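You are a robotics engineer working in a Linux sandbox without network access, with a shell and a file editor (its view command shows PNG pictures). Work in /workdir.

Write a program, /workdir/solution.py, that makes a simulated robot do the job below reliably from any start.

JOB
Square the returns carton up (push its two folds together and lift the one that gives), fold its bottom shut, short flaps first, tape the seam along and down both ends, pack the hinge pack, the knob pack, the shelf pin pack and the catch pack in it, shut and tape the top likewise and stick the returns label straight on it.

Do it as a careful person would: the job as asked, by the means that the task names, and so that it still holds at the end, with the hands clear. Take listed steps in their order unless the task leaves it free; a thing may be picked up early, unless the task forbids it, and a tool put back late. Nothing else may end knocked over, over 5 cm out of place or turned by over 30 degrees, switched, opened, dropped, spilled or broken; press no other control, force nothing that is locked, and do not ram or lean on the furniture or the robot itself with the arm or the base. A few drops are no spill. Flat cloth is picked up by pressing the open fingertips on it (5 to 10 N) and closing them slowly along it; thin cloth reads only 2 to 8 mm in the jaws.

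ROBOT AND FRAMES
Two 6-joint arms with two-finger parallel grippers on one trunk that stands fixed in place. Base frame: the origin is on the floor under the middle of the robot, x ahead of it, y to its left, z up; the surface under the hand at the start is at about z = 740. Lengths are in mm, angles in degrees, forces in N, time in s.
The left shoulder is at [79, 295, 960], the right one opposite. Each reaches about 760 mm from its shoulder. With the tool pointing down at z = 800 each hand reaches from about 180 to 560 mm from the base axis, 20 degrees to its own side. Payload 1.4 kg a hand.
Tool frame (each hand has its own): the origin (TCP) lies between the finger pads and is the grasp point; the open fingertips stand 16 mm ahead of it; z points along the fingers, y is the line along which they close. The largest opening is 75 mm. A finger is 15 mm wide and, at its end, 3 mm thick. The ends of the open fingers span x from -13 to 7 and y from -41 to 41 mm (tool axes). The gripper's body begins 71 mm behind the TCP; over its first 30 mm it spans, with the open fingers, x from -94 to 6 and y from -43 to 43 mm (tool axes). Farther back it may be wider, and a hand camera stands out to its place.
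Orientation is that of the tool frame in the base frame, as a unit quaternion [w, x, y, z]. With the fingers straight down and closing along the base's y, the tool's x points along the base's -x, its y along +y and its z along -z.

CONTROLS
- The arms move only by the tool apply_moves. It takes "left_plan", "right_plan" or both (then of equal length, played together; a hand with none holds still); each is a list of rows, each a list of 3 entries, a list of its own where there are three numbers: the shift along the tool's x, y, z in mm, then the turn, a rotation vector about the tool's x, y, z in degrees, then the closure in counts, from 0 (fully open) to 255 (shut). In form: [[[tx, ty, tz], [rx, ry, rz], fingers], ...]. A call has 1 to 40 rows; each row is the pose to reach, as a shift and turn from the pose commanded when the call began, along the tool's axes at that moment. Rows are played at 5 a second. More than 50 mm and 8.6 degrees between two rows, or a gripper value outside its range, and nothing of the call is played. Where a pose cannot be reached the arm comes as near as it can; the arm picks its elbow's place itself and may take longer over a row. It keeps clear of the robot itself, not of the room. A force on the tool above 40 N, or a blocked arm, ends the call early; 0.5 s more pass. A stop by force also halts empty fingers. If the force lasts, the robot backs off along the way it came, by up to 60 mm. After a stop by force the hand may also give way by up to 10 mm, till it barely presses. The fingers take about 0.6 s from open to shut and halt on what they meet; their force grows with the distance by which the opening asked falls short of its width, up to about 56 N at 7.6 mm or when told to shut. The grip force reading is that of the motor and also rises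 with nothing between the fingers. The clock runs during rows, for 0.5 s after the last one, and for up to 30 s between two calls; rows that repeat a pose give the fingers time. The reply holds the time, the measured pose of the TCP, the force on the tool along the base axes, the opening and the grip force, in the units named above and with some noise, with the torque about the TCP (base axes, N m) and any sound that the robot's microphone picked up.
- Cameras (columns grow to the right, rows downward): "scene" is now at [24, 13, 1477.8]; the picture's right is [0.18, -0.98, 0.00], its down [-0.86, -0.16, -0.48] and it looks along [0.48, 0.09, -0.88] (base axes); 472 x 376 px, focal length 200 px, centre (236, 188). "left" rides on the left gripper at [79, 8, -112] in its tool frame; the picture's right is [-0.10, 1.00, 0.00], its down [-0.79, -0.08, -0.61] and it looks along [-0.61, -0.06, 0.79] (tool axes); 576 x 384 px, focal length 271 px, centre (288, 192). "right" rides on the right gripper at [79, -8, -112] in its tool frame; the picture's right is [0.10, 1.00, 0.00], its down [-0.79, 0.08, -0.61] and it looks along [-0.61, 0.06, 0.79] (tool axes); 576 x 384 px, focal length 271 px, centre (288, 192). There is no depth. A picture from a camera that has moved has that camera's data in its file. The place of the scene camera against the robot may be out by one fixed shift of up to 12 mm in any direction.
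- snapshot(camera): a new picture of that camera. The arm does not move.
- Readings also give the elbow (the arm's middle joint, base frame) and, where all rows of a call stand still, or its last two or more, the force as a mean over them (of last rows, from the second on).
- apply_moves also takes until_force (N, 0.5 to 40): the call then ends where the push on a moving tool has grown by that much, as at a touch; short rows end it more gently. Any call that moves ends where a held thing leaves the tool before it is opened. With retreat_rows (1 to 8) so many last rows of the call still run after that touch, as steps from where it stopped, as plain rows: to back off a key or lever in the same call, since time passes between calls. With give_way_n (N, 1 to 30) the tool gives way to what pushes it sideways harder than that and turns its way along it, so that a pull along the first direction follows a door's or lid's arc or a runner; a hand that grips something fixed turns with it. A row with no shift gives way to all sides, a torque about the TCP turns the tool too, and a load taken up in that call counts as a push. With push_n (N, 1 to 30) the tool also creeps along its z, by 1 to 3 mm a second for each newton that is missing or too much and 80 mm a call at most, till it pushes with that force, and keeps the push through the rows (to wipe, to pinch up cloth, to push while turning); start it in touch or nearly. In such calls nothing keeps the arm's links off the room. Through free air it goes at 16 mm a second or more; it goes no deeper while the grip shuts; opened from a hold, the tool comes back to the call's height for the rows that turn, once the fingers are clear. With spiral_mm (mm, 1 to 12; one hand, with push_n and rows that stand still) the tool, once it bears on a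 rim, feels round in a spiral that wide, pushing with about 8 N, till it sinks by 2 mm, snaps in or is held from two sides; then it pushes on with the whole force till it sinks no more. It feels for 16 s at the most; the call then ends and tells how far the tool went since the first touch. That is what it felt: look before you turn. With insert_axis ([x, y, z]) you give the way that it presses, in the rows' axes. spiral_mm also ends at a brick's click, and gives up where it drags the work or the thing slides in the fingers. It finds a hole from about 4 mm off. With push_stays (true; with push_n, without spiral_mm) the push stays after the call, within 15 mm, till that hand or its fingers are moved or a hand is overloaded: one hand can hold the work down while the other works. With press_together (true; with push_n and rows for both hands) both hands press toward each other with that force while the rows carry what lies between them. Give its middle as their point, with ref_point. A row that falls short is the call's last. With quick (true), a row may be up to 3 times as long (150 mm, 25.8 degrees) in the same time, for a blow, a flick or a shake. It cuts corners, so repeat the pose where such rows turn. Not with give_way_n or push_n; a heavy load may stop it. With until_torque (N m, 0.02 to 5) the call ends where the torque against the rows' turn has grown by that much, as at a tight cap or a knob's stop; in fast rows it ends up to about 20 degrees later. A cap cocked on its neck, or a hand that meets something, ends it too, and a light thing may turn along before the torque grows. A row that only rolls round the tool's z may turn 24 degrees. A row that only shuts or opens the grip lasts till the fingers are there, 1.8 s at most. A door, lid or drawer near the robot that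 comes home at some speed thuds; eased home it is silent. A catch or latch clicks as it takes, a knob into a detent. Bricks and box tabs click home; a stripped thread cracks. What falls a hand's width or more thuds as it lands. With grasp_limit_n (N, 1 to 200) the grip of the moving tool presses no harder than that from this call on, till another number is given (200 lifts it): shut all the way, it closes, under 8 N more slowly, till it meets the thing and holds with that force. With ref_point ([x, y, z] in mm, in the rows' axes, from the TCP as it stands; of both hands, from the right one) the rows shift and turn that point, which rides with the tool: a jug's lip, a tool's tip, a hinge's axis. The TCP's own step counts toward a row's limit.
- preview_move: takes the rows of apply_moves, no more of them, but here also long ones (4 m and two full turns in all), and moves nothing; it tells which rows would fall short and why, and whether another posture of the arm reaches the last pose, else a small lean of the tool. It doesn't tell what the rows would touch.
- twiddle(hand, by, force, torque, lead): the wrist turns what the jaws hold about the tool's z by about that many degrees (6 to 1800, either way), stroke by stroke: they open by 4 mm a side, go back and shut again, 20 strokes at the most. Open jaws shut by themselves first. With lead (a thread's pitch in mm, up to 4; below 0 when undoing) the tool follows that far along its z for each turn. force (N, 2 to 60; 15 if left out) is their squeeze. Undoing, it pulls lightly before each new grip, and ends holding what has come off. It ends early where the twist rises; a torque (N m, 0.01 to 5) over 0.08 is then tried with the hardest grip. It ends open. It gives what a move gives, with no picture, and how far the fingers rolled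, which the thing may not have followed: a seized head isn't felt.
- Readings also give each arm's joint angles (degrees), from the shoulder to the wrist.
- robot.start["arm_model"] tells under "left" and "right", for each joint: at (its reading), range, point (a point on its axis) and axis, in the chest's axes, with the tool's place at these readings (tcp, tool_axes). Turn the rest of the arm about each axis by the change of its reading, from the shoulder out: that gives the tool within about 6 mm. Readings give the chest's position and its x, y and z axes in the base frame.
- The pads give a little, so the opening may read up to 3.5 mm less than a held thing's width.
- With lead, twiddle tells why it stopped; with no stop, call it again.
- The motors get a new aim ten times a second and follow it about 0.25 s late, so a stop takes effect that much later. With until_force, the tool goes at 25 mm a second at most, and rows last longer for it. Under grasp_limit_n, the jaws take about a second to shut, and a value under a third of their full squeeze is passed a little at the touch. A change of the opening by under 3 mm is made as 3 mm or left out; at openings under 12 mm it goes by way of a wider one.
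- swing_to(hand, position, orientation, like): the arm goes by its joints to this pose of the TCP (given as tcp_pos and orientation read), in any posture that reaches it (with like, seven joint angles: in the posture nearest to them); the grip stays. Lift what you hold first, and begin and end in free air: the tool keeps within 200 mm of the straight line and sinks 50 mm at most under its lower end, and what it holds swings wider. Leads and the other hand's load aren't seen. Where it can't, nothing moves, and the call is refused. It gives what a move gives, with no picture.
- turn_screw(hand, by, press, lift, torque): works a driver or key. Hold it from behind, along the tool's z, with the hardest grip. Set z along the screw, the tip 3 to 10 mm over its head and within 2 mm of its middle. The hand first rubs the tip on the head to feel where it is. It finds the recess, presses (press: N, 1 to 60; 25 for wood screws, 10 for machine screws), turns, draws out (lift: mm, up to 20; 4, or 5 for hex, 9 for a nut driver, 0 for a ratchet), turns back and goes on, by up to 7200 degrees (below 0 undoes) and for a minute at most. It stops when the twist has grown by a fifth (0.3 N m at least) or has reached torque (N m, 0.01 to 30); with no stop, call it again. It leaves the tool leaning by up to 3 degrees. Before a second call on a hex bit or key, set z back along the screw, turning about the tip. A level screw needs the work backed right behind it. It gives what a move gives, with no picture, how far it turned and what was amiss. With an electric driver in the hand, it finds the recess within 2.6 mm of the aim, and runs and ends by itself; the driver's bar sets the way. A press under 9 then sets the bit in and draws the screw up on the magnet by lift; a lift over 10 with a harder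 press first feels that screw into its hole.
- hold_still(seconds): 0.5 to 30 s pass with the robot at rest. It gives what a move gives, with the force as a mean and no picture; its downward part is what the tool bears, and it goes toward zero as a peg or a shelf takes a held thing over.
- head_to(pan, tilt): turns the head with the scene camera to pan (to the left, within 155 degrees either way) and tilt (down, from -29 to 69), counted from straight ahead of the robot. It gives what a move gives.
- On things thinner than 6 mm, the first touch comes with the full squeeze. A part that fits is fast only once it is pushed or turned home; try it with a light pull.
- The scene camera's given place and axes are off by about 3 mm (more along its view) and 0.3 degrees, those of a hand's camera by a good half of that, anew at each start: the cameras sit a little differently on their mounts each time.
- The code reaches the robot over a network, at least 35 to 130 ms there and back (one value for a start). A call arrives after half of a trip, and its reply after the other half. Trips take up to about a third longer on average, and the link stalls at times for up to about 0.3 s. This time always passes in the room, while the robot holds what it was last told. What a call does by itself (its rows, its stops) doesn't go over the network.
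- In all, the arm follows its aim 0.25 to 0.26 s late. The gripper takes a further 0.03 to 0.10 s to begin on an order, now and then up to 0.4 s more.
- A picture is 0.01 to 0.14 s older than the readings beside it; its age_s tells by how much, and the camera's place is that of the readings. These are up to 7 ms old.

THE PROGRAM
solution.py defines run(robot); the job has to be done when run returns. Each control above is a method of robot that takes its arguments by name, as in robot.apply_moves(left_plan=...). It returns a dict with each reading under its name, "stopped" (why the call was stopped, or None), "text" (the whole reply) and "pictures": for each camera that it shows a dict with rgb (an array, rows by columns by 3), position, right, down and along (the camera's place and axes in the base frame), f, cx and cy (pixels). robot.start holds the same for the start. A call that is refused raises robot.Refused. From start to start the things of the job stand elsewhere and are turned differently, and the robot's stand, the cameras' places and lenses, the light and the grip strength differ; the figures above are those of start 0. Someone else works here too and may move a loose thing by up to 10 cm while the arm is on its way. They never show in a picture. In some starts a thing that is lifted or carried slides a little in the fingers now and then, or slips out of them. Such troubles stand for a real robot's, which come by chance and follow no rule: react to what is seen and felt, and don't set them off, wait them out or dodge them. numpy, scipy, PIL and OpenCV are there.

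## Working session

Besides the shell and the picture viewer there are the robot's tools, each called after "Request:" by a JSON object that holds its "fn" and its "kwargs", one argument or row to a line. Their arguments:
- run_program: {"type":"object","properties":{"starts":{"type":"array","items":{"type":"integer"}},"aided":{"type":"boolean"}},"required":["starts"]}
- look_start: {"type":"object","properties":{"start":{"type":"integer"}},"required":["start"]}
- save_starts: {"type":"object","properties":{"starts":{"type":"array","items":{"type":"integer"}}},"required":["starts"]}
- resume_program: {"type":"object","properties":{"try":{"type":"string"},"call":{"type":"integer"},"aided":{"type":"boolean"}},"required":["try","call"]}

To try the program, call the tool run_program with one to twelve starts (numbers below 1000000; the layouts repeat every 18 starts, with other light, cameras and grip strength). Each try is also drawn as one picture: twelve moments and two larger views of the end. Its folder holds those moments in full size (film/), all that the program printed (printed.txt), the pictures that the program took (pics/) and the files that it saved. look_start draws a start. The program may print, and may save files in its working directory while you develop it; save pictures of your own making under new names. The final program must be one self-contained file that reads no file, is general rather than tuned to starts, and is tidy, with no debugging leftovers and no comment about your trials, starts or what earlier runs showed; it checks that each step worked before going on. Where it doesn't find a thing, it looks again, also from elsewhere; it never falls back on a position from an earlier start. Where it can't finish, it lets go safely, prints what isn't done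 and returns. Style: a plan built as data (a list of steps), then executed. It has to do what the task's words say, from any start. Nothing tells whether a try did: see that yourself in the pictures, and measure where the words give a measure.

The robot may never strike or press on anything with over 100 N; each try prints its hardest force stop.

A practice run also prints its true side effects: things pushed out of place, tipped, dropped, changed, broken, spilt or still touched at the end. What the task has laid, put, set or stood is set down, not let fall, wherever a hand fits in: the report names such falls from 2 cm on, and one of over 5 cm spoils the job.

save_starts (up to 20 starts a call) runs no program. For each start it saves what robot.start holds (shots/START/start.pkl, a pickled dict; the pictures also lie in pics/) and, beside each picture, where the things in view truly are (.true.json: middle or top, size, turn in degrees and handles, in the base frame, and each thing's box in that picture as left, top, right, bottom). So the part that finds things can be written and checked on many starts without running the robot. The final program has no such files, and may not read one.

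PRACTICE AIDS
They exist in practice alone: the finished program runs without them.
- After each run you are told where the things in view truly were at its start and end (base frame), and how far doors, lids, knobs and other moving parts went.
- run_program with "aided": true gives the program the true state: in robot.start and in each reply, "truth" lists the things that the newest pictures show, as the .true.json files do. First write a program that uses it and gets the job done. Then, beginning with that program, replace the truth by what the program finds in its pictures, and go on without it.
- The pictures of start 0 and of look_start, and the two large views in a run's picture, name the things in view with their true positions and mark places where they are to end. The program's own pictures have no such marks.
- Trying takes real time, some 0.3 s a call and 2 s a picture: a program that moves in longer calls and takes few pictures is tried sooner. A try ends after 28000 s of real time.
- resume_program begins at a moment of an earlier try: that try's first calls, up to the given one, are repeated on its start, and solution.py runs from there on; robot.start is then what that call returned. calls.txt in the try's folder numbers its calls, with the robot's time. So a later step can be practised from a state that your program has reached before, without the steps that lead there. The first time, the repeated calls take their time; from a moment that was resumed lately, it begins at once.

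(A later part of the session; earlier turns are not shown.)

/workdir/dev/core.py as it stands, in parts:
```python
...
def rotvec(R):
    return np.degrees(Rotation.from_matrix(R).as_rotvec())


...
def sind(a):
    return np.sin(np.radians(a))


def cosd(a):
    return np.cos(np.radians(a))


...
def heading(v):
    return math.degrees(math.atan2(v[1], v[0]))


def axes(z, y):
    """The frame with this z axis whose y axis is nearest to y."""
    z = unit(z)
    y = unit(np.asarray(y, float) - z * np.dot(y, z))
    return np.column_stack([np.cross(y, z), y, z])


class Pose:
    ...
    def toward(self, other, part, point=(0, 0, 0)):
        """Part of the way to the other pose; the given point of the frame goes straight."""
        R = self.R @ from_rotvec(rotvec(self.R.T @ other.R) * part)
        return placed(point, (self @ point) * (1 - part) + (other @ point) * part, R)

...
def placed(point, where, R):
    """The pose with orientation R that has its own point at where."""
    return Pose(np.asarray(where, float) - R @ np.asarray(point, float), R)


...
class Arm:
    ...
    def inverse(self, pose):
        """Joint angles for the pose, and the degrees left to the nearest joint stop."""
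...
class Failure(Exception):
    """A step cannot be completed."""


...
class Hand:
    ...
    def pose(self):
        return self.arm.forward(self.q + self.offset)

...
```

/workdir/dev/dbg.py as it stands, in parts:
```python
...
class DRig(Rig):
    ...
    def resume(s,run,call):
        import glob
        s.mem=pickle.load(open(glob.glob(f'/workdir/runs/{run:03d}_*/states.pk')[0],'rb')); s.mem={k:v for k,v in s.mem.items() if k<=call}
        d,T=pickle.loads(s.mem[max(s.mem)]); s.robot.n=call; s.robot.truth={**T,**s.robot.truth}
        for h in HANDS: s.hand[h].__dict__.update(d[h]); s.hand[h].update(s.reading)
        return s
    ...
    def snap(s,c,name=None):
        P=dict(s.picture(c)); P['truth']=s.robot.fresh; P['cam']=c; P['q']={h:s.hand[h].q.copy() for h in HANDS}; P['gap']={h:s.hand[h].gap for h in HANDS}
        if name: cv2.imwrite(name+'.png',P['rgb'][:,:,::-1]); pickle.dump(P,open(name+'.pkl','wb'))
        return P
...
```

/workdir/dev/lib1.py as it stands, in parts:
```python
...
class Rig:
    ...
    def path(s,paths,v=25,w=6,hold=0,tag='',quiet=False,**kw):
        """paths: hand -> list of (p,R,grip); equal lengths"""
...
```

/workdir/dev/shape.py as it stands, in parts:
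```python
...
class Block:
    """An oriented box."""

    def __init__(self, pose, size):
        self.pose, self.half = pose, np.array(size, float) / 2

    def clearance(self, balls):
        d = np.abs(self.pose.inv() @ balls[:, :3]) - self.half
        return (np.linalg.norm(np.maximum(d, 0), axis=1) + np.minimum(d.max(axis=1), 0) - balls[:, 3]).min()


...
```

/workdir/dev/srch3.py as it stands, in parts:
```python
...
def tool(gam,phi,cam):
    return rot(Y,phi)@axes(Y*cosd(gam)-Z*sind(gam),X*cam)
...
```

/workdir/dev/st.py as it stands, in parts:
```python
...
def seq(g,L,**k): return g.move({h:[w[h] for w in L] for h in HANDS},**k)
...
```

```bash
cd /workdir/dev; cat > srch5.py <<'E'
import os; os.environ['DRY']='1'
from st import *
NOSE=vec(7,0,16)
def press(h,M,roll,nose,side=0):
    """M: grip axis middle, y along the seam; roll 0: the body leans toward the robot, 90: upward"""
    n=Y if h=='right' else -Y
    z=n; x=-X
    R=rot(Y,roll)@np.column_stack([x,np.cross(z,x),z])@rot(Y,-nose)@rot(X,side)
    return M@placed(NOSE,-n*114,R)
if __name__=='__main__':
  for yaw in (-10,0,15):
    for x,y in ((370,-120),(370,-40),(420,-120)):
      for z in (800,910):
        M=Pose((x,y,z),rot(Z,yaw))
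        print(yaw,x,y,z,*[h[0]+': '+' '.join('%3.0f'%max(-99,max(Arm(h).inverse(press(h,M,r,n,s))[1] for n in (0,8,15,22) for s in (-8,0,8))) for r in range(-60,181,20)) for h in HANDS])
E
python3 srch5.py
```

```text
-10 370 -120 800 l:  15  14  17  19  29  27  24  21  18  16   9   5  -7 r:   2   7   9  12  13  18  23  27  26  27  28  21  10
-10 370 -120 910 l:  15  18  18  28  29  27  24  21  18   9   9   2  -1 r:  -1   5   4   8  13  18  23  22  23  23  15  13   2
-10 370 -40 800 l:   4   5   7  16  19  20  21  22  23  22  15   8  -4 r:   1   8   7  11  16  22  22  21  20  20  19  13   7
-10 370 -40 910 l:   4   6  12  18  19  20  21  22  21  17  12   2  -7 r:   9   8  11  17  20  22  22  21  20  19  17   6  -3
-10 420 -120 800 l:  13  12  15  21  27  25  23  21  19  11   7  -4  -7 r:   3   5   8  11  15  18  22  25  24  25  23  17   6
-10 420 -120 910 l:  13  16  22  28  27  25  23  21  18  11   6   4   6 r:   3   5   8  11  15  18  22  21  22  23  15   8  -7
0 370 -120 800 l:  -0  10  18  19  19  17   8   0  -6  -9  -4 -11   0 r: -16  -4   4   9  14  20  26  26  27  25  13  11   8
0 370 -120 910 l:  22  24  22  27  28  17   8   0  -6  -9  -4  -2  12 r: -23 -19  -2   8  14  20  20  21  20   8  -1  -3  -8
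0 370 -40 800 l:   4  12  11  15  20  26  23  21  19  17  14   8   1 r:   2   4   6  13  16  19  21  23  25  25  23  16   3
0 370 -40 910 l:  14  12  16  21  27  26  23  21  19  17  14   7  -7 r:   2   4   7  14  16  19  21  23  22  24  19  10  -1
0 420 -120 800 l:  10  21  19  21  26  19  12   5   1  -0   7  -5   9 r: -14 -11   1   7  13  19  25  24  25  19   6   5   1
0 420 -120 910 l:  24  22  26  30  30  19  12   5   1  -0   7  -5   9 r: -28 -24   1   7  13  19  18  19  18   4  -6  -8 -13
15 370 -120 800 l: -19 -12  -8  -6  -7  -0 -12 -27 -43 -36 -23 -10   1 r: -30 -30 -28   5  15  13  17  16  10   1  -9 -10 -13
15 370 -120 910 l:  10  15  17  17  16   2 -12 -27 -43 -32 -17  -2  14 r: -42 -41 -37  -8   1  -1   5   3  -3 -12 -20 -21 -25
15 370 -40 800 l: -24 -14  -7  -2  -2   1   1  -8 -17 -27 -31 -17  -5 r: -18 -15   2   7  13  19  25  25  26  16   3   2  -2
15 370 -40 910 l:  10  17  22  23  20  12   1  -8 -17 -27 -24 -12   9 r: -31 -28   0   7  13  19  19  20  15   2  -9 -10 -15
15 420 -120 800 l:  -8  -1   4   6   5   4 -10 -23 -39 -32 -19  -8   2 r: -50 -53 -46  -1   8   3  11   8   0 -11 -23 -22 -24
15 420 -120 910 l:  16  22  25  25  20   4 -10 -23 -39 -26 -16   2  16 r: -57 -63 -51 -12  -5  -8  -0  -4 -12 -22 -30 -31 -34
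```

```bash
cd /workdir; cat >> dev/st.py <<'E'
NOSE=vec(7,0,16)
def press(h,M,roll,nose,side=0,f=0,d=0,off=(0,0,0)):
    """M: grip axis middle, y along the seam; roll 0: the body leans toward the robot, 90: upward"""
    n=Y if h=='right' else -Y
    R=rot(Y,roll)@np.column_stack([-X,np.cross(n,-X),n])@rot(Y,-nose)@rot(X,side)
    return Way(M@placed(NOSE,-n*(114+d)+off,R),0,M.R@n*f,NOSE)
def best(h,M,roll,**k):
    return max((press(h,M,roll,n,s,**k) for n in (4,10,16,20) for s in (-8,-4,0,4,8)),key=lambda w:min(Arm(h).inverse(w.pose)[1],16)*10-np.linalg.norm(rotvec(w.pose.R.T@press(h,M,roll,10).pose.R)))
def wallstate(g,n=''):
    g.snap('scene',n or None); t=g.robot.truth; a,b=(vec(*t[f'returns carton {s} wall']['centre']) for s in HANDS); ax=vec(*t['returns carton left wall']['axis'])
    print('  ##',n,'mid',(a+b)/2,'yaw',round(heading(b-a)),'dz',a[2]-b[2],'axis',ax*100,'lw',t['returns carton left wall']['now'],'F',g.left.force,g.right.force,[ (k[15:],round(v['now'])) for k,v in g.robot.fresh.items() if 'flap' in k and abs(v['now'])>4])
    return Pose((a+b)/2,rot(Z,heading(a-b)-90))
E
cat > solution.py <<'E'
import sys; sys.path.insert(0,'/workdir/dev')
from st import *
def run(robot):
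    g=DRig(robot,5).resume(29,10); g.verbose=False
    M=Pose((392.5,-136,823),rot(Z,-1))@Pose((-30,2,-12))
    def W(M,part,f=0,d=0,up=0):
        o=rot(Y,90*part)@Z*4
        return {'left':best('left',M+Z*up,45*part,f=f,d=d,off=-o),'right':best('right',M+Z*up,25+70*part,f=f,d=d,off=o)}
    seq(g,[W(M,0,0,40,130),W(M,0,0,25,0)],rest=3); wallstate(g,'pre')
    F=7
    seq(g,[W(M,0,0,0),W(M,0,F)],step=5,rest=2); wallstate(g,'sq')
    h=lambda t:164*sind(t)+72*cosd(t)-72
    for a,b in ((0,15),(15,35),(35,55)):
        seq(g,[W(M+Z*h(t),t/90,F) for t in np.linspace(a,b,4)[1:]],step=10,rest=1); wallstate(g,f't{b}')
    seq(g,[W(M+Z*(h(55)+z),p,F) for z,p in ((6,.7),(10,.8),(14,.9),(18,1))],step=10,turn=4,rest=3); wallstate(g,'air')
    seq(g,[W(M+Z*h(90),1,F)],step=5,rest=2); wallstate(g,'down')
    seq(g,[W(M+Z*h(90),1,0),W(M+Z*h(90),1,0,30)],step=8,rest=1); wallstate(g,'rel')
    robot.head_to(pan=150,tilt=-20)
E
./dr | grep -A1 '!!' | head -30
```

```text
(no output)
```

Request:
{"fn": "resume_program", "kwargs": {
  "try": "029_start5",
  "call": 10,
  "aided": true
}}

```text
start 5: the program crashed; ended at 40 s after 1 calls; force stops 0; side effects: rc gun is still touched; picture: runs/038_start5/film.png
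truly, at the start (base frame, mm): returns carton middle [393.0, -97.0, 742.0], turned -90.0 degrees; hinge pack middle [292.0, 218.0, 760.0], turned 31.0 degrees; returns carton inside top [346.0, -97.0, 823.0], turned -90.0 degrees; knob pack middle [344.0, 339.0, 759.0], turned 170.0 degrees; shelf pin pack middle [500.0, 291.0, 755.0], turned 85.0 degrees; catch pack middle [422.0, 123.0, 757.0], turned 173.0 degrees; returns label middle [558.0, 144.0, 815.0], turned -94.0 degrees; returns carton left bottom flap middle [304.0, -67.0, 748.0], turned to 0.0 degrees (shut 90.0, open 0.0); returns carton front bottom flap middle [300.0, -97.0, 742.0], turned to 0.0 degrees (shut 90.0, open 0.0); returns carton left wall middle [394.0, -67.0, 748.0], turned to 2.0 degrees (shut 90.0, open 0.0); returns carton back bottom flap middle [299.0, -257.0, 751.0], turned to 0.0 degrees (shut 90.0, open 0.0); returns carton back wall middle [393.0, -257.0, 751.0], turned to 178.0 degrees (shut 90.0, open 0.0); returns carton left top flap middle [483.0, -67.0, 748.0], turned to 0.0 degrees (shut 90.0, open 0.0); returns carton front top flap middle [487.0, -97.0, 742.0], turned to 0.0 degrees (shut 90.0, open 0.0); returns carton back top flap middle [487.0, -257.0, 751.0], turned to 0.0 degrees (shut 90.0, open 0.0); label feeder middle [583.0, 142.0, 777.0], turned -94.0 degrees
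truly, at the end (base frame, mm): hinge pack middle [292.0, 218.0, 760.0], turned 31.0 degrees; knob pack middle [344.0, 339.0, 759.0], turned 170.0 degrees; shelf pin pack middle [500.0, 291.0, 755.0], turned 85.0 degrees; catch pack middle [422.0, 123.0, 757.0], turned 173.0 degrees; returns label middle [558.0, 144.0, 815.0], turned -94.0 degrees; returns carton left wall middle [393.0, -24.0, 823.0], turned to 81.9 degrees (shut 90.0, open 0.0); returns carton right wall middle [388.0, -248.0, 823.0], turned to 81.9 degrees (shut 90.0, open 0.0); returns carton left bottom flap middle [303.0, -22.0, 823.0], turned to -0.0 degrees (shut 90.0, open 0.0); returns carton right bottom flap middle [298.0, -246.0, 822.0], turned to -0.0 degrees (shut 90.0, open 0.0); returns carton left top flap middle [483.0, -27.0, 823.0], turned to 1.3 degrees (shut 90.0, open 0.0); returns carton right top flap middle [478.0, -250.0, 822.0], turned to -0.0 degrees (shut 90.0, open 0.0); returns carton back wall middle [390.0, -147.0, 904.0], turned to 98.1 degrees (shut 90.0, open 0.0); returns carton back bottom flap middle [297.0, -145.0, 904.0], turned to 0.0 degrees (shut 90.0, open 0.0); returns carton front bottom flap middle [297.0, -123.0, 742.0], turned to 0.3 degrees (shut 90.0, open 0.0); returns carton back top flap middle [484.0, -149.0, 904.0], turned to 0.0 degrees (shut 90.0, open 0.0); red tape gun middle [398.0, -488.0, 769.0], turned -16.0 degrees
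truly, parts that move: returns carton left bottom flap turns from 90 (shut) to 0 (open) degrees: 0 at the start, 0 to 0 on the way, -0 at the end; returns carton front bottom flap turns from 90 (shut) to 0 (open) degrees: 0 at the start, 0 to 0.3 on the way, 0.3 at the end; returns carton left wall turns from 90 (shut) to 0 (open) degrees: 2 at the start, 2 to 81.9 on the way, 81.9 at the end; returns carton back bottom flap turns from 90 (shut) to 0 (open) degrees: 0 at the start, 0 to 0 on the way, 0 at the end; returns carton back wall turns from 90 (shut) to 0 (open) degrees: 178 at the start, 98.1 to 178 on the way, 98.1 at the end; returns carton left top flap turns from 90 (shut) to 0 (open) degrees: 0 at the start, 0 to 1.3 on the way, 1.3 at the end; returns carton front top flap turns from 90 (shut) to 0 (open) degrees: 0 at the start, 0 to 0 on the way, 0 at the end; returns carton back top flap turns from 90 (shut) to 0 (open) degrees: 0 at the start, 0 to 0 on the way, 0 at the end
stopped
```

```bash
cd /workdir; ./lg 1 250
```

```text
/workdir/runs/038_start5
[11] l p=372 24 827 e=0 0 0|0 0 0 F=1 -0 -2 g=0/40 q=17 52 128 -67 23 74
[11] r p=361 -294 860 e=0 0 0|0 0 0 F=1 -1 2 g=0/42 q=-28 54 98 79 20 -22
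    TEXT ['the right forearm leant on something, up to 43 N', 'hardest press of base, trunk or arm so far: 42 N'] stopped in row 17 (right hand): the arm was blocked (forearm on something outside); the commanded pose is now the measured one
```

```bash
cd /workdir; cat dev/lay.py
```

```text
import json,glob,numpy as np,cv2
def load(n):
    T={}
    for f in sorted(glob.glob(f'/workdir/shots/{n}/pics/*.true.json')):
        d=json.load(open(f))
        for v in d.values():
            if isinstance(v,list):
                for t in v: T[t['name']]=t
    return T
if __name__=='__main__':
  ims=[]
  for n in range(18):
    T=load(n); im=np.full((240,400,3),255,np.uint8); s=.3
    P=lambda p:(int(180-p[1]*s),int(250-p[0]*s))
    def rect(c,sz,yaw,col,off=0):
        u=np.array([np.cos(np.radians(yaw)),np.sin(np.radians(yaw))]);v=np.array([-u[1],u[0]]);c=np.array(c[:2])+u*off
        cv2.polylines(im,[np.array([P(c+a*u*sz[0]/2+b*v*sz[1]/2) for a,b in((1,1),(1,-1),(-1,-1),(-1,1))])],True,col)
    for x in (200,400,600): cv2.line(im,P((x,600)),P((x,-730)),(225,225,225))
    for y in (-300,0,300): cv2.line(im,P((0,y)),P((900,y)),(225,225,225))
    for k,t in T.items():
        if 'size' in t and 'centre' in t:
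            if k=='returns carton': rect(t['centre'],(380,266),t['yaw'],(0,100,160),80); rect(t['centre'],t['size'],t['yaw'],(0,100,160))
            else: rect(t['centre'],t['size'],t['yaw'],(0,0,255) if 'gun' in k else (255,0,0) if 'pack' in k else (0,0,0))
    cv2.putText(im,str(n),(3,20),0,.6,(0,0,0)); cv2.rectangle(im,(0,0),(399,239),(0,0,0)); ims.append(im)
  ims+=[ims[0]*0]*2
  cv2.imwrite('/workdir/v/lay.png',np.vstack([np.hstack(ims[i:i+4]) for i in range(0,20,4)]))
```

View /workdir/v/lay.png

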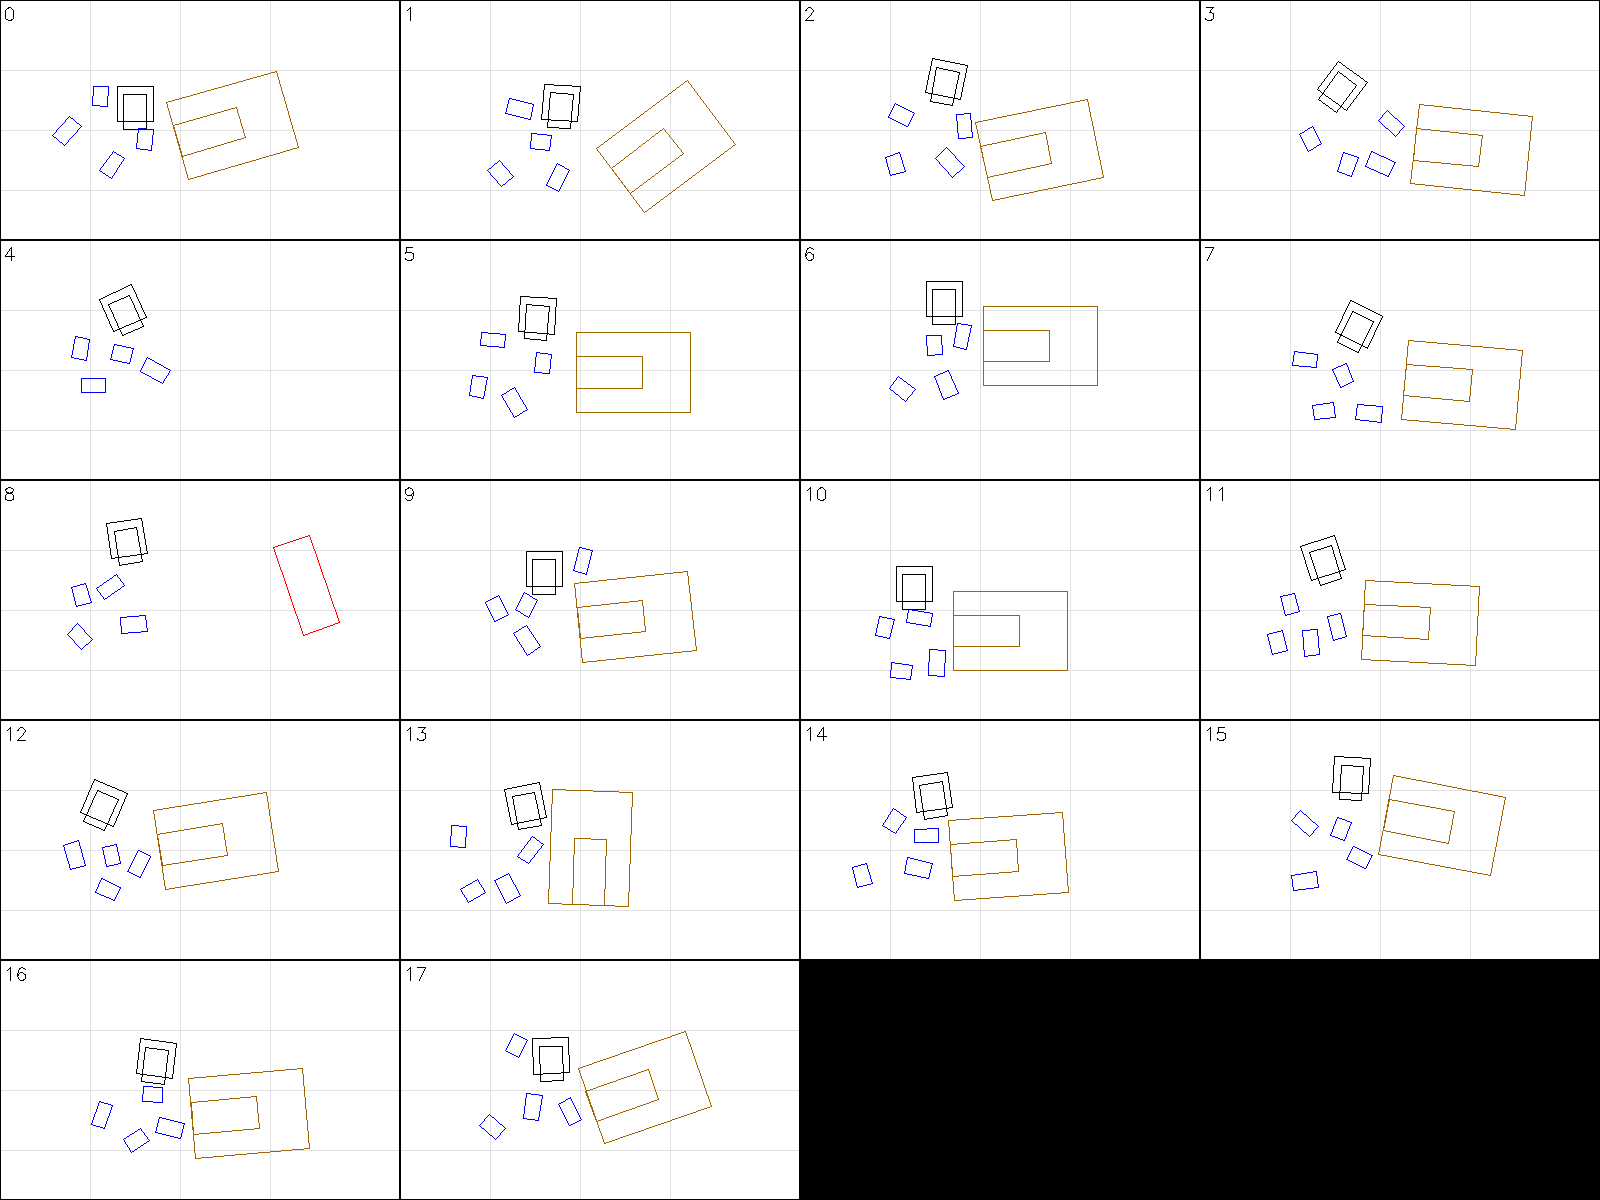

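```bash
mkdir -p /workdir/src && cd /workdir/src && cat > a_geo.py <<'E'
import itertools
import math
import re

import cv2
import numpy as np
from scipy import ndimage, optimize
from scipy.spatial.transform import Rotation

X, Y, Z = np.eye(3)
HANDS = ("left", "right")


class Failure(Exception):
    """A step cannot be completed."""


# ---------------------------------------------------------------- geometry

def vec(*a):
    return np.array(a, float)


def norm(v):
    return np.linalg.norm(v, axis=-1)


def unit(v):
    v = np.asarray(v, float)
    return v / norm(v)[..., None]


def sind(a):
    return np.sin(np.radians(a))


def cosd(a):
    return np.cos(np.radians(a))


def atan2d(y, x):
    return np.degrees(np.arctan2(y, x))


def wrap(a, period=360.0):
    return (a + period / 2) % period - period / 2


def heading(v):
    return atan2d(v[..., 1], v[..., 0])


def line(a, b, count):
    return np.linspace(np.array(a, float), np.array(b, float), count)


def grid(*ranges):
    """All combinations of the values, as one array for each range."""
    return np.array(list(itertools.product(*ranges)), float).T


def rot(axis, deg):
    x, y, z = unit(axis)
    k = np.array([[0, -z, y], [z, 0, -x], [-y, x, 0]])
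    a = np.radians(np.asarray(deg, float))[..., None, None]
    return np.eye(3) + np.sin(a) * k + (1 - np.cos(a)) * (k @ k)


def spin(R, v):
    return (R @ np.asarray(v, float)[..., None])[..., 0]


def rotvec(R):
    return np.degrees(Rotation.from_matrix(R).as_rotvec())


def from_rotvec(v):
    return Rotation.from_rotvec(np.radians(v)).as_matrix()


def axes(z, y):
    """The frame with this z axis whose y axis is nearest to y."""
    z = unit(z)
    x = unit(np.cross(y, z))
    return np.stack(np.broadcast_arrays(x, np.cross(z, x), z), axis=-1)


class Pose:
    """A rigid placement, or an array of them."""

    def __init__(self, p=(0, 0, 0), R=np.eye(3)):
        self.p, self.R = np.array(p, float), np.array(R, float)

    def __matmul__(self, other):
        if isinstance(other, Pose):
            return Pose(self @ other.p, self.R @ other.R)
        if self.R.ndim == 2:
            return np.asarray(other, float) @ self.R.T + self.p
        return spin(self.R, other) + self.p

    def __add__(self, shift):
        return Pose(self.p + shift, self.R)

    def __sub__(self, shift):
        return Pose(self.p - shift, self.R)

    def __getitem__(self, index):
        shape = np.broadcast_shapes(self.p.shape[:-1], self.R.shape[:-2])
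        return Pose(np.broadcast_to(self.p, shape + (3,))[index], np.broadcast_to(self.R, shape + (3, 3))[index])

    @property
    def yaw(self):
        return heading(self.R[..., 0])

    def inv(self):
        back = np.swapaxes(self.R, -1, -2)
        return Pose(-spin(back, self.p), back)

    def turned(self, axis, deg, about):
        R = rot(axis, deg)
        return Pose(about + spin(R, self.p - about), R @ self.R)

    def toward(self, other, part, point=(0, 0, 0)):
        """Part of the way to the other pose; the given point of the frame goes straight."""
        R = self.R @ from_rotvec(rotvec(self.R.T @ other.R) * part)
        return placed(point, (self @ point) * (1 - part) + (other @ point) * part, R)

    def distance(self, other):
        return norm(self.p - other.p), norm(rotvec(self.R.T @ other.R))


def placed(point, where, R):
    """The pose with orientation R that has its own point at where."""
    return Pose(np.asarray(where, float) - spin(R, point), R)


def level(x, y, z, yaw):
    return Pose(np.stack(np.broadcast_arrays(x, y, z), axis=-1), rot(Z, yaw))


def carried(pose, balls):
    """Balls (x, y, z, radius) that are given in the frame of the pose, or of each of many."""
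    points = balls[:, :3] @ np.swapaxes(pose.R, -1, -2) + pose.p[..., None, :]
    return np.concatenate([points, np.broadcast_to(balls[:, 3:], points.shape[:-1] + (1,))], axis=-1)


def apart(a, b):
    """The gap between two sets of balls; a may be an array of sets."""
    square = (a[..., :3] ** 2).sum(-1)[..., None] + (b[:, :3] ** 2).sum(-1) - 2 * a[..., :3] @ b[:, :3].T
    return (np.sqrt(np.maximum(square, 0)) - a[..., 3:] - b[:, 3]).min(axis=(-1, -2))


class Block:
    """An oriented box."""

    def __init__(self, pose, size):
        self.pose, self.half = pose, np.array(size, float) / 2

    def gaps(self, balls):
        d = np.abs(self.pose.inv() @ balls[..., :3]) - self.half
        return norm(np.maximum(d, 0)) + np.minimum(d.max(axis=-1), 0) - balls[..., 3]

    def balls(self, spacing=25.0):
        """Points that fill the box, in the frame that its pose is given in."""
        points = grid(*[np.linspace(-h, h, 1 + math.ceil(2 * h / spacing)) for h in self.half]).T
        return np.column_stack([self.pose @ points, np.zeros(len(points))])


DOWN = axes(-Z, Y)
E
cat > b_arm.py <<'E'
from a_geo import *


# ---------------------------------------------------------------- the arms

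TIP = vec(-1, 0, 16)
NOSE = vec(7, 0, 16)


def finger_outline():
    """Points on the edges of one finger, whose pad lies in the plane y = 0."""
    levels = [(16, -8, 7, 3), (0, -25, 8, 7), (-20, -45, 9, 14), (-35, -66, 10, 22), (-48, -95, 10, 30),
              (-66, -95, 10, 30)]
    points = []
    for a, b in zip(levels, levels[1:]):
        for z, back, front, thick in line(a, b, 3)[:2]:
            for x in np.linspace(back, front, 2 + int((front - back) / 30)):
                points += [(x, 0, z, 0), (x, thick, z, 0)]
    return np.array(points)


FINGER = finger_outline()
GRIPPER = np.array([(x, y, -78, 8) for x in np.linspace(-86, -2, 5) for y in np.linspace(-37, 37, 4)]
                   + [(-44, 0, z, 30) for z in (-105, -125, -145, -166)] + [(-82, 0, -98, 14)]
                   + [(x, 0, -123, 5) for x in (0, 15, 30, 45, 60)], float)


class Arm:
    """Closed-form kinematics of one arm. Joint angles are in degrees; arrays of postures are allowed."""
    LOW = vec(-148, -88, 2, -88, 2, -118)
    HIGH = vec(173, 118, 175, 88, 178, 118)
    HUB, UPPER, FORE, CRANK, WRIST = 19.9, 264.1, 252.3, 13.82, 74.0
    TOOL = vec(43.95, 0, 166.3)
    STIFFNESS = vec(200, 350, 280, 20, 15, 12) * 1000 * math.pi / 180

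    def __init__(self, hand):
        self.side = 1 if hand == "right" else -1
        self.base = vec(60, -300 * self.side, 959.6)

    def joints(self, q):
        """Shoulder, elbow, wrist pitch joint and wrist centre."""
        out = rot(Z, self.side * q[..., 0])[..., 0]
        pitch = np.cumsum(q[..., 1:4], axis=-1) - (0, self.CRANK, 0)
        points = [self.base + out * self.HUB]
        for k, length in enumerate((self.UPPER, self.FORE, self.WRIST)):
            points.append(points[-1] + length * (out * sind(pitch[..., k, None]) + Z * cosd(pitch[..., k, None])))
        return points

    def forward(self, q):
        s = self.side
        R = (rot(Z, s * q[..., 0]) @ rot(Y, q[..., 1:4].sum(-1) - 180) @ rot(X, s * (90 - q[..., 4]))
             @ DOWN @ rot(Z, s * q[..., 5]))
        return Pose(self.joints(q)[3] + R @ self.TOOL, R)

    def inverse(self, pose):
        """Joint angles for the pose, and the degrees left to the nearest joint stop."""
        s = self.side
        w = pose.p - pose.R @ self.TOOL - self.base
        swing = heading(w)
        R = rot(Z, -swing) @ pose.R
        yaw = np.degrees(np.arcsin(np.clip(R[..., 1, 2], -1, 1)))
        pitch = atan2d(R[..., 0, 2], R[..., 2, 2]) % 360
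        r = norm(w[..., :2]) - self.HUB - self.WRIST * sind(pitch)
        z = w[..., 2] - self.WRIST * cosd(pitch)
        c = (r * r + z * z - self.UPPER ** 2 - self.FORE ** 2) / (2 * self.UPPER * self.FORE)
        bend = np.degrees(np.arccos(np.clip(c, -1, 1)))
        upper = atan2d(r, z) - atan2d(self.FORE * sind(bend), self.UPPER + self.FORE * cosd(bend))
        elbow = bend + self.CRANK
        q = np.stack([s * swing, upper, elbow, pitch - upper - elbow, 90 - s * yaw,
                      s * atan2d(R[..., 1, 0], R[..., 1, 1])], axis=-1)
        return q, self.room(q) - 200 * np.maximum(0, c - 1)

    def room(self, q):
        return np.minimum(np.minimum(q - self.LOW, self.HIGH - q).min(axis=-1), q[..., 2] - self.CRANK - 15)

    def jacobian(self, q, point):
        """Shift of the point (rows 0 to 2) and turn (rows 3 to 5) for a radian of each joint."""
        s = self.side
        shoulder, elbow, wrist, centre = self.joints(q)
        swing = rot(Z, s * q[0])
        pitch = swing @ Y
        yaw = -s * swing @ rot(Y, q[1] + q[2] + q[3] - 180) @ X
        turns = np.array([s * Z, pitch, pitch, pitch, yaw, s * self.forward(q).R[:, 2]])
        pivots = np.array([self.base, shoulder, elbow, wrist, centre, centre])
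        return np.vstack([np.cross(turns, point - pivots).T, turns.T])

    def lead(self, q, point, force):
        """The joint angles by which the aim must lead for the point to exert this force."""
        return self.jacobian(q, point)[:3].T @ force / self.STIFFNESS

    def tool_outline(self, gap):
        finger = FINGER + (0, gap / 2, 0, 0)
        return np.vstack([finger, finger * (1, -1, 1, 1), GRIPPER, [(82, -8 * self.side, -120, 17)]])

    def outline(self, q, tool):
        """Balls that cover the arm's links, after those that ride with the tool."""
        shoulder, elbow, wrist, centre = self.joints(q)
        back = np.cross(rot(Z, self.side * q[..., 0])[..., 1], centre - wrist) / -self.WRIST
        points = np.concatenate([line(shoulder, elbow, 6)[2:], line(elbow, wrist, 8)[1:],
                                 line(wrist + 30 * back, centre + 65 * back, 3), [centre + 35 * back]])
        points = np.moveaxis(points, 0, -2)
        radii = np.broadcast_to(np.r_[[45] * 4, np.linspace(44, 35, 7), [38] * 3, 32], points.shape[:-1])
        links = np.concatenate([points, radii[..., None]], axis=-1)
        return np.concatenate([carried(self.forward(q), tool), links], axis=-2)
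E
python3 - <<'E'
import sys; sys.path[:0]=['/workdir/src','/workdir/dev']
import b_arm as n, core as o, shape, numpy as np, time
rs=np.random.RandomState(0)
for h in n.HANDS:
    A,B=n.Arm(h),o.Arm(h)
    q=rs.uniform([-40,10,60,-60,20,-100],[40,60,130,60,160,100],(2000,6)); t=time.time(); P=A.forward(q); q2,r=A.inverse(P); b=A.outline(q,A.tool_outline(30)); print(time.time()-t,np.abs(q2-q).max(),b.shape)
    p=B.forward(q[0]); print(np.abs(p.p-P.p[0]).max(),np.abs(p.R-P.R[0]).max(),B.inverse(p)[1],r[0],A.inverse(P[0]))
    print(shape.outline(B,p,30)[-4:].round(),b[0,-4:].round())
    t=time.time(); n.Block(n.Pose(),(1,2,3)).gaps(b); print(time.time()-t)
E
```

```text
0.053997039794921875 1.8474111129762605e-13 (2000, 190, 4)
0.0 0.0 72.240531681379 72.240531681379 (array([  3.90508031,  45.75946832, 102.19343633,   5.38598196,
        79.31167191,  29.17882261]), np.float64(72.240531681379))
[[476. 272. 982.  38.]
 [508. 269. 956.  38.]
 [540. 267. 931.  38.]
 [514. 269. 918.  32.]] [[476. 272. 982.  38.]
 [508. 269. 956.  38.]
 [540. 267. 931.  38.]
 [514. 269. 918.  32.]]
0.07190632820129395
0.030512094497680664 1.4921397450962104e-13 (2000, 190, 4)
0.0 0.0 29.38233762740858 29.38233762740858 (array([ 5.17523225e+00,  5.19873025e+01,  8.63818558e+01, -3.88804488e-02,
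        3.13823376e+01, -3.51689593e+01]), np.float64(29.38233762740858))
[[ 516. -259.  999.   38.]
 [ 554. -255.  983.   38.]
 [ 591. -252.  967.   38.]
 [ 569. -254.  947.   32.]] [[ 516. -259.  999.   38.]
 [ 554. -255.  983.   38.]
 [ 591. -252.  967.   38.]
 [ 569. -254.  947.   32.]]
0.05285334587097168
```

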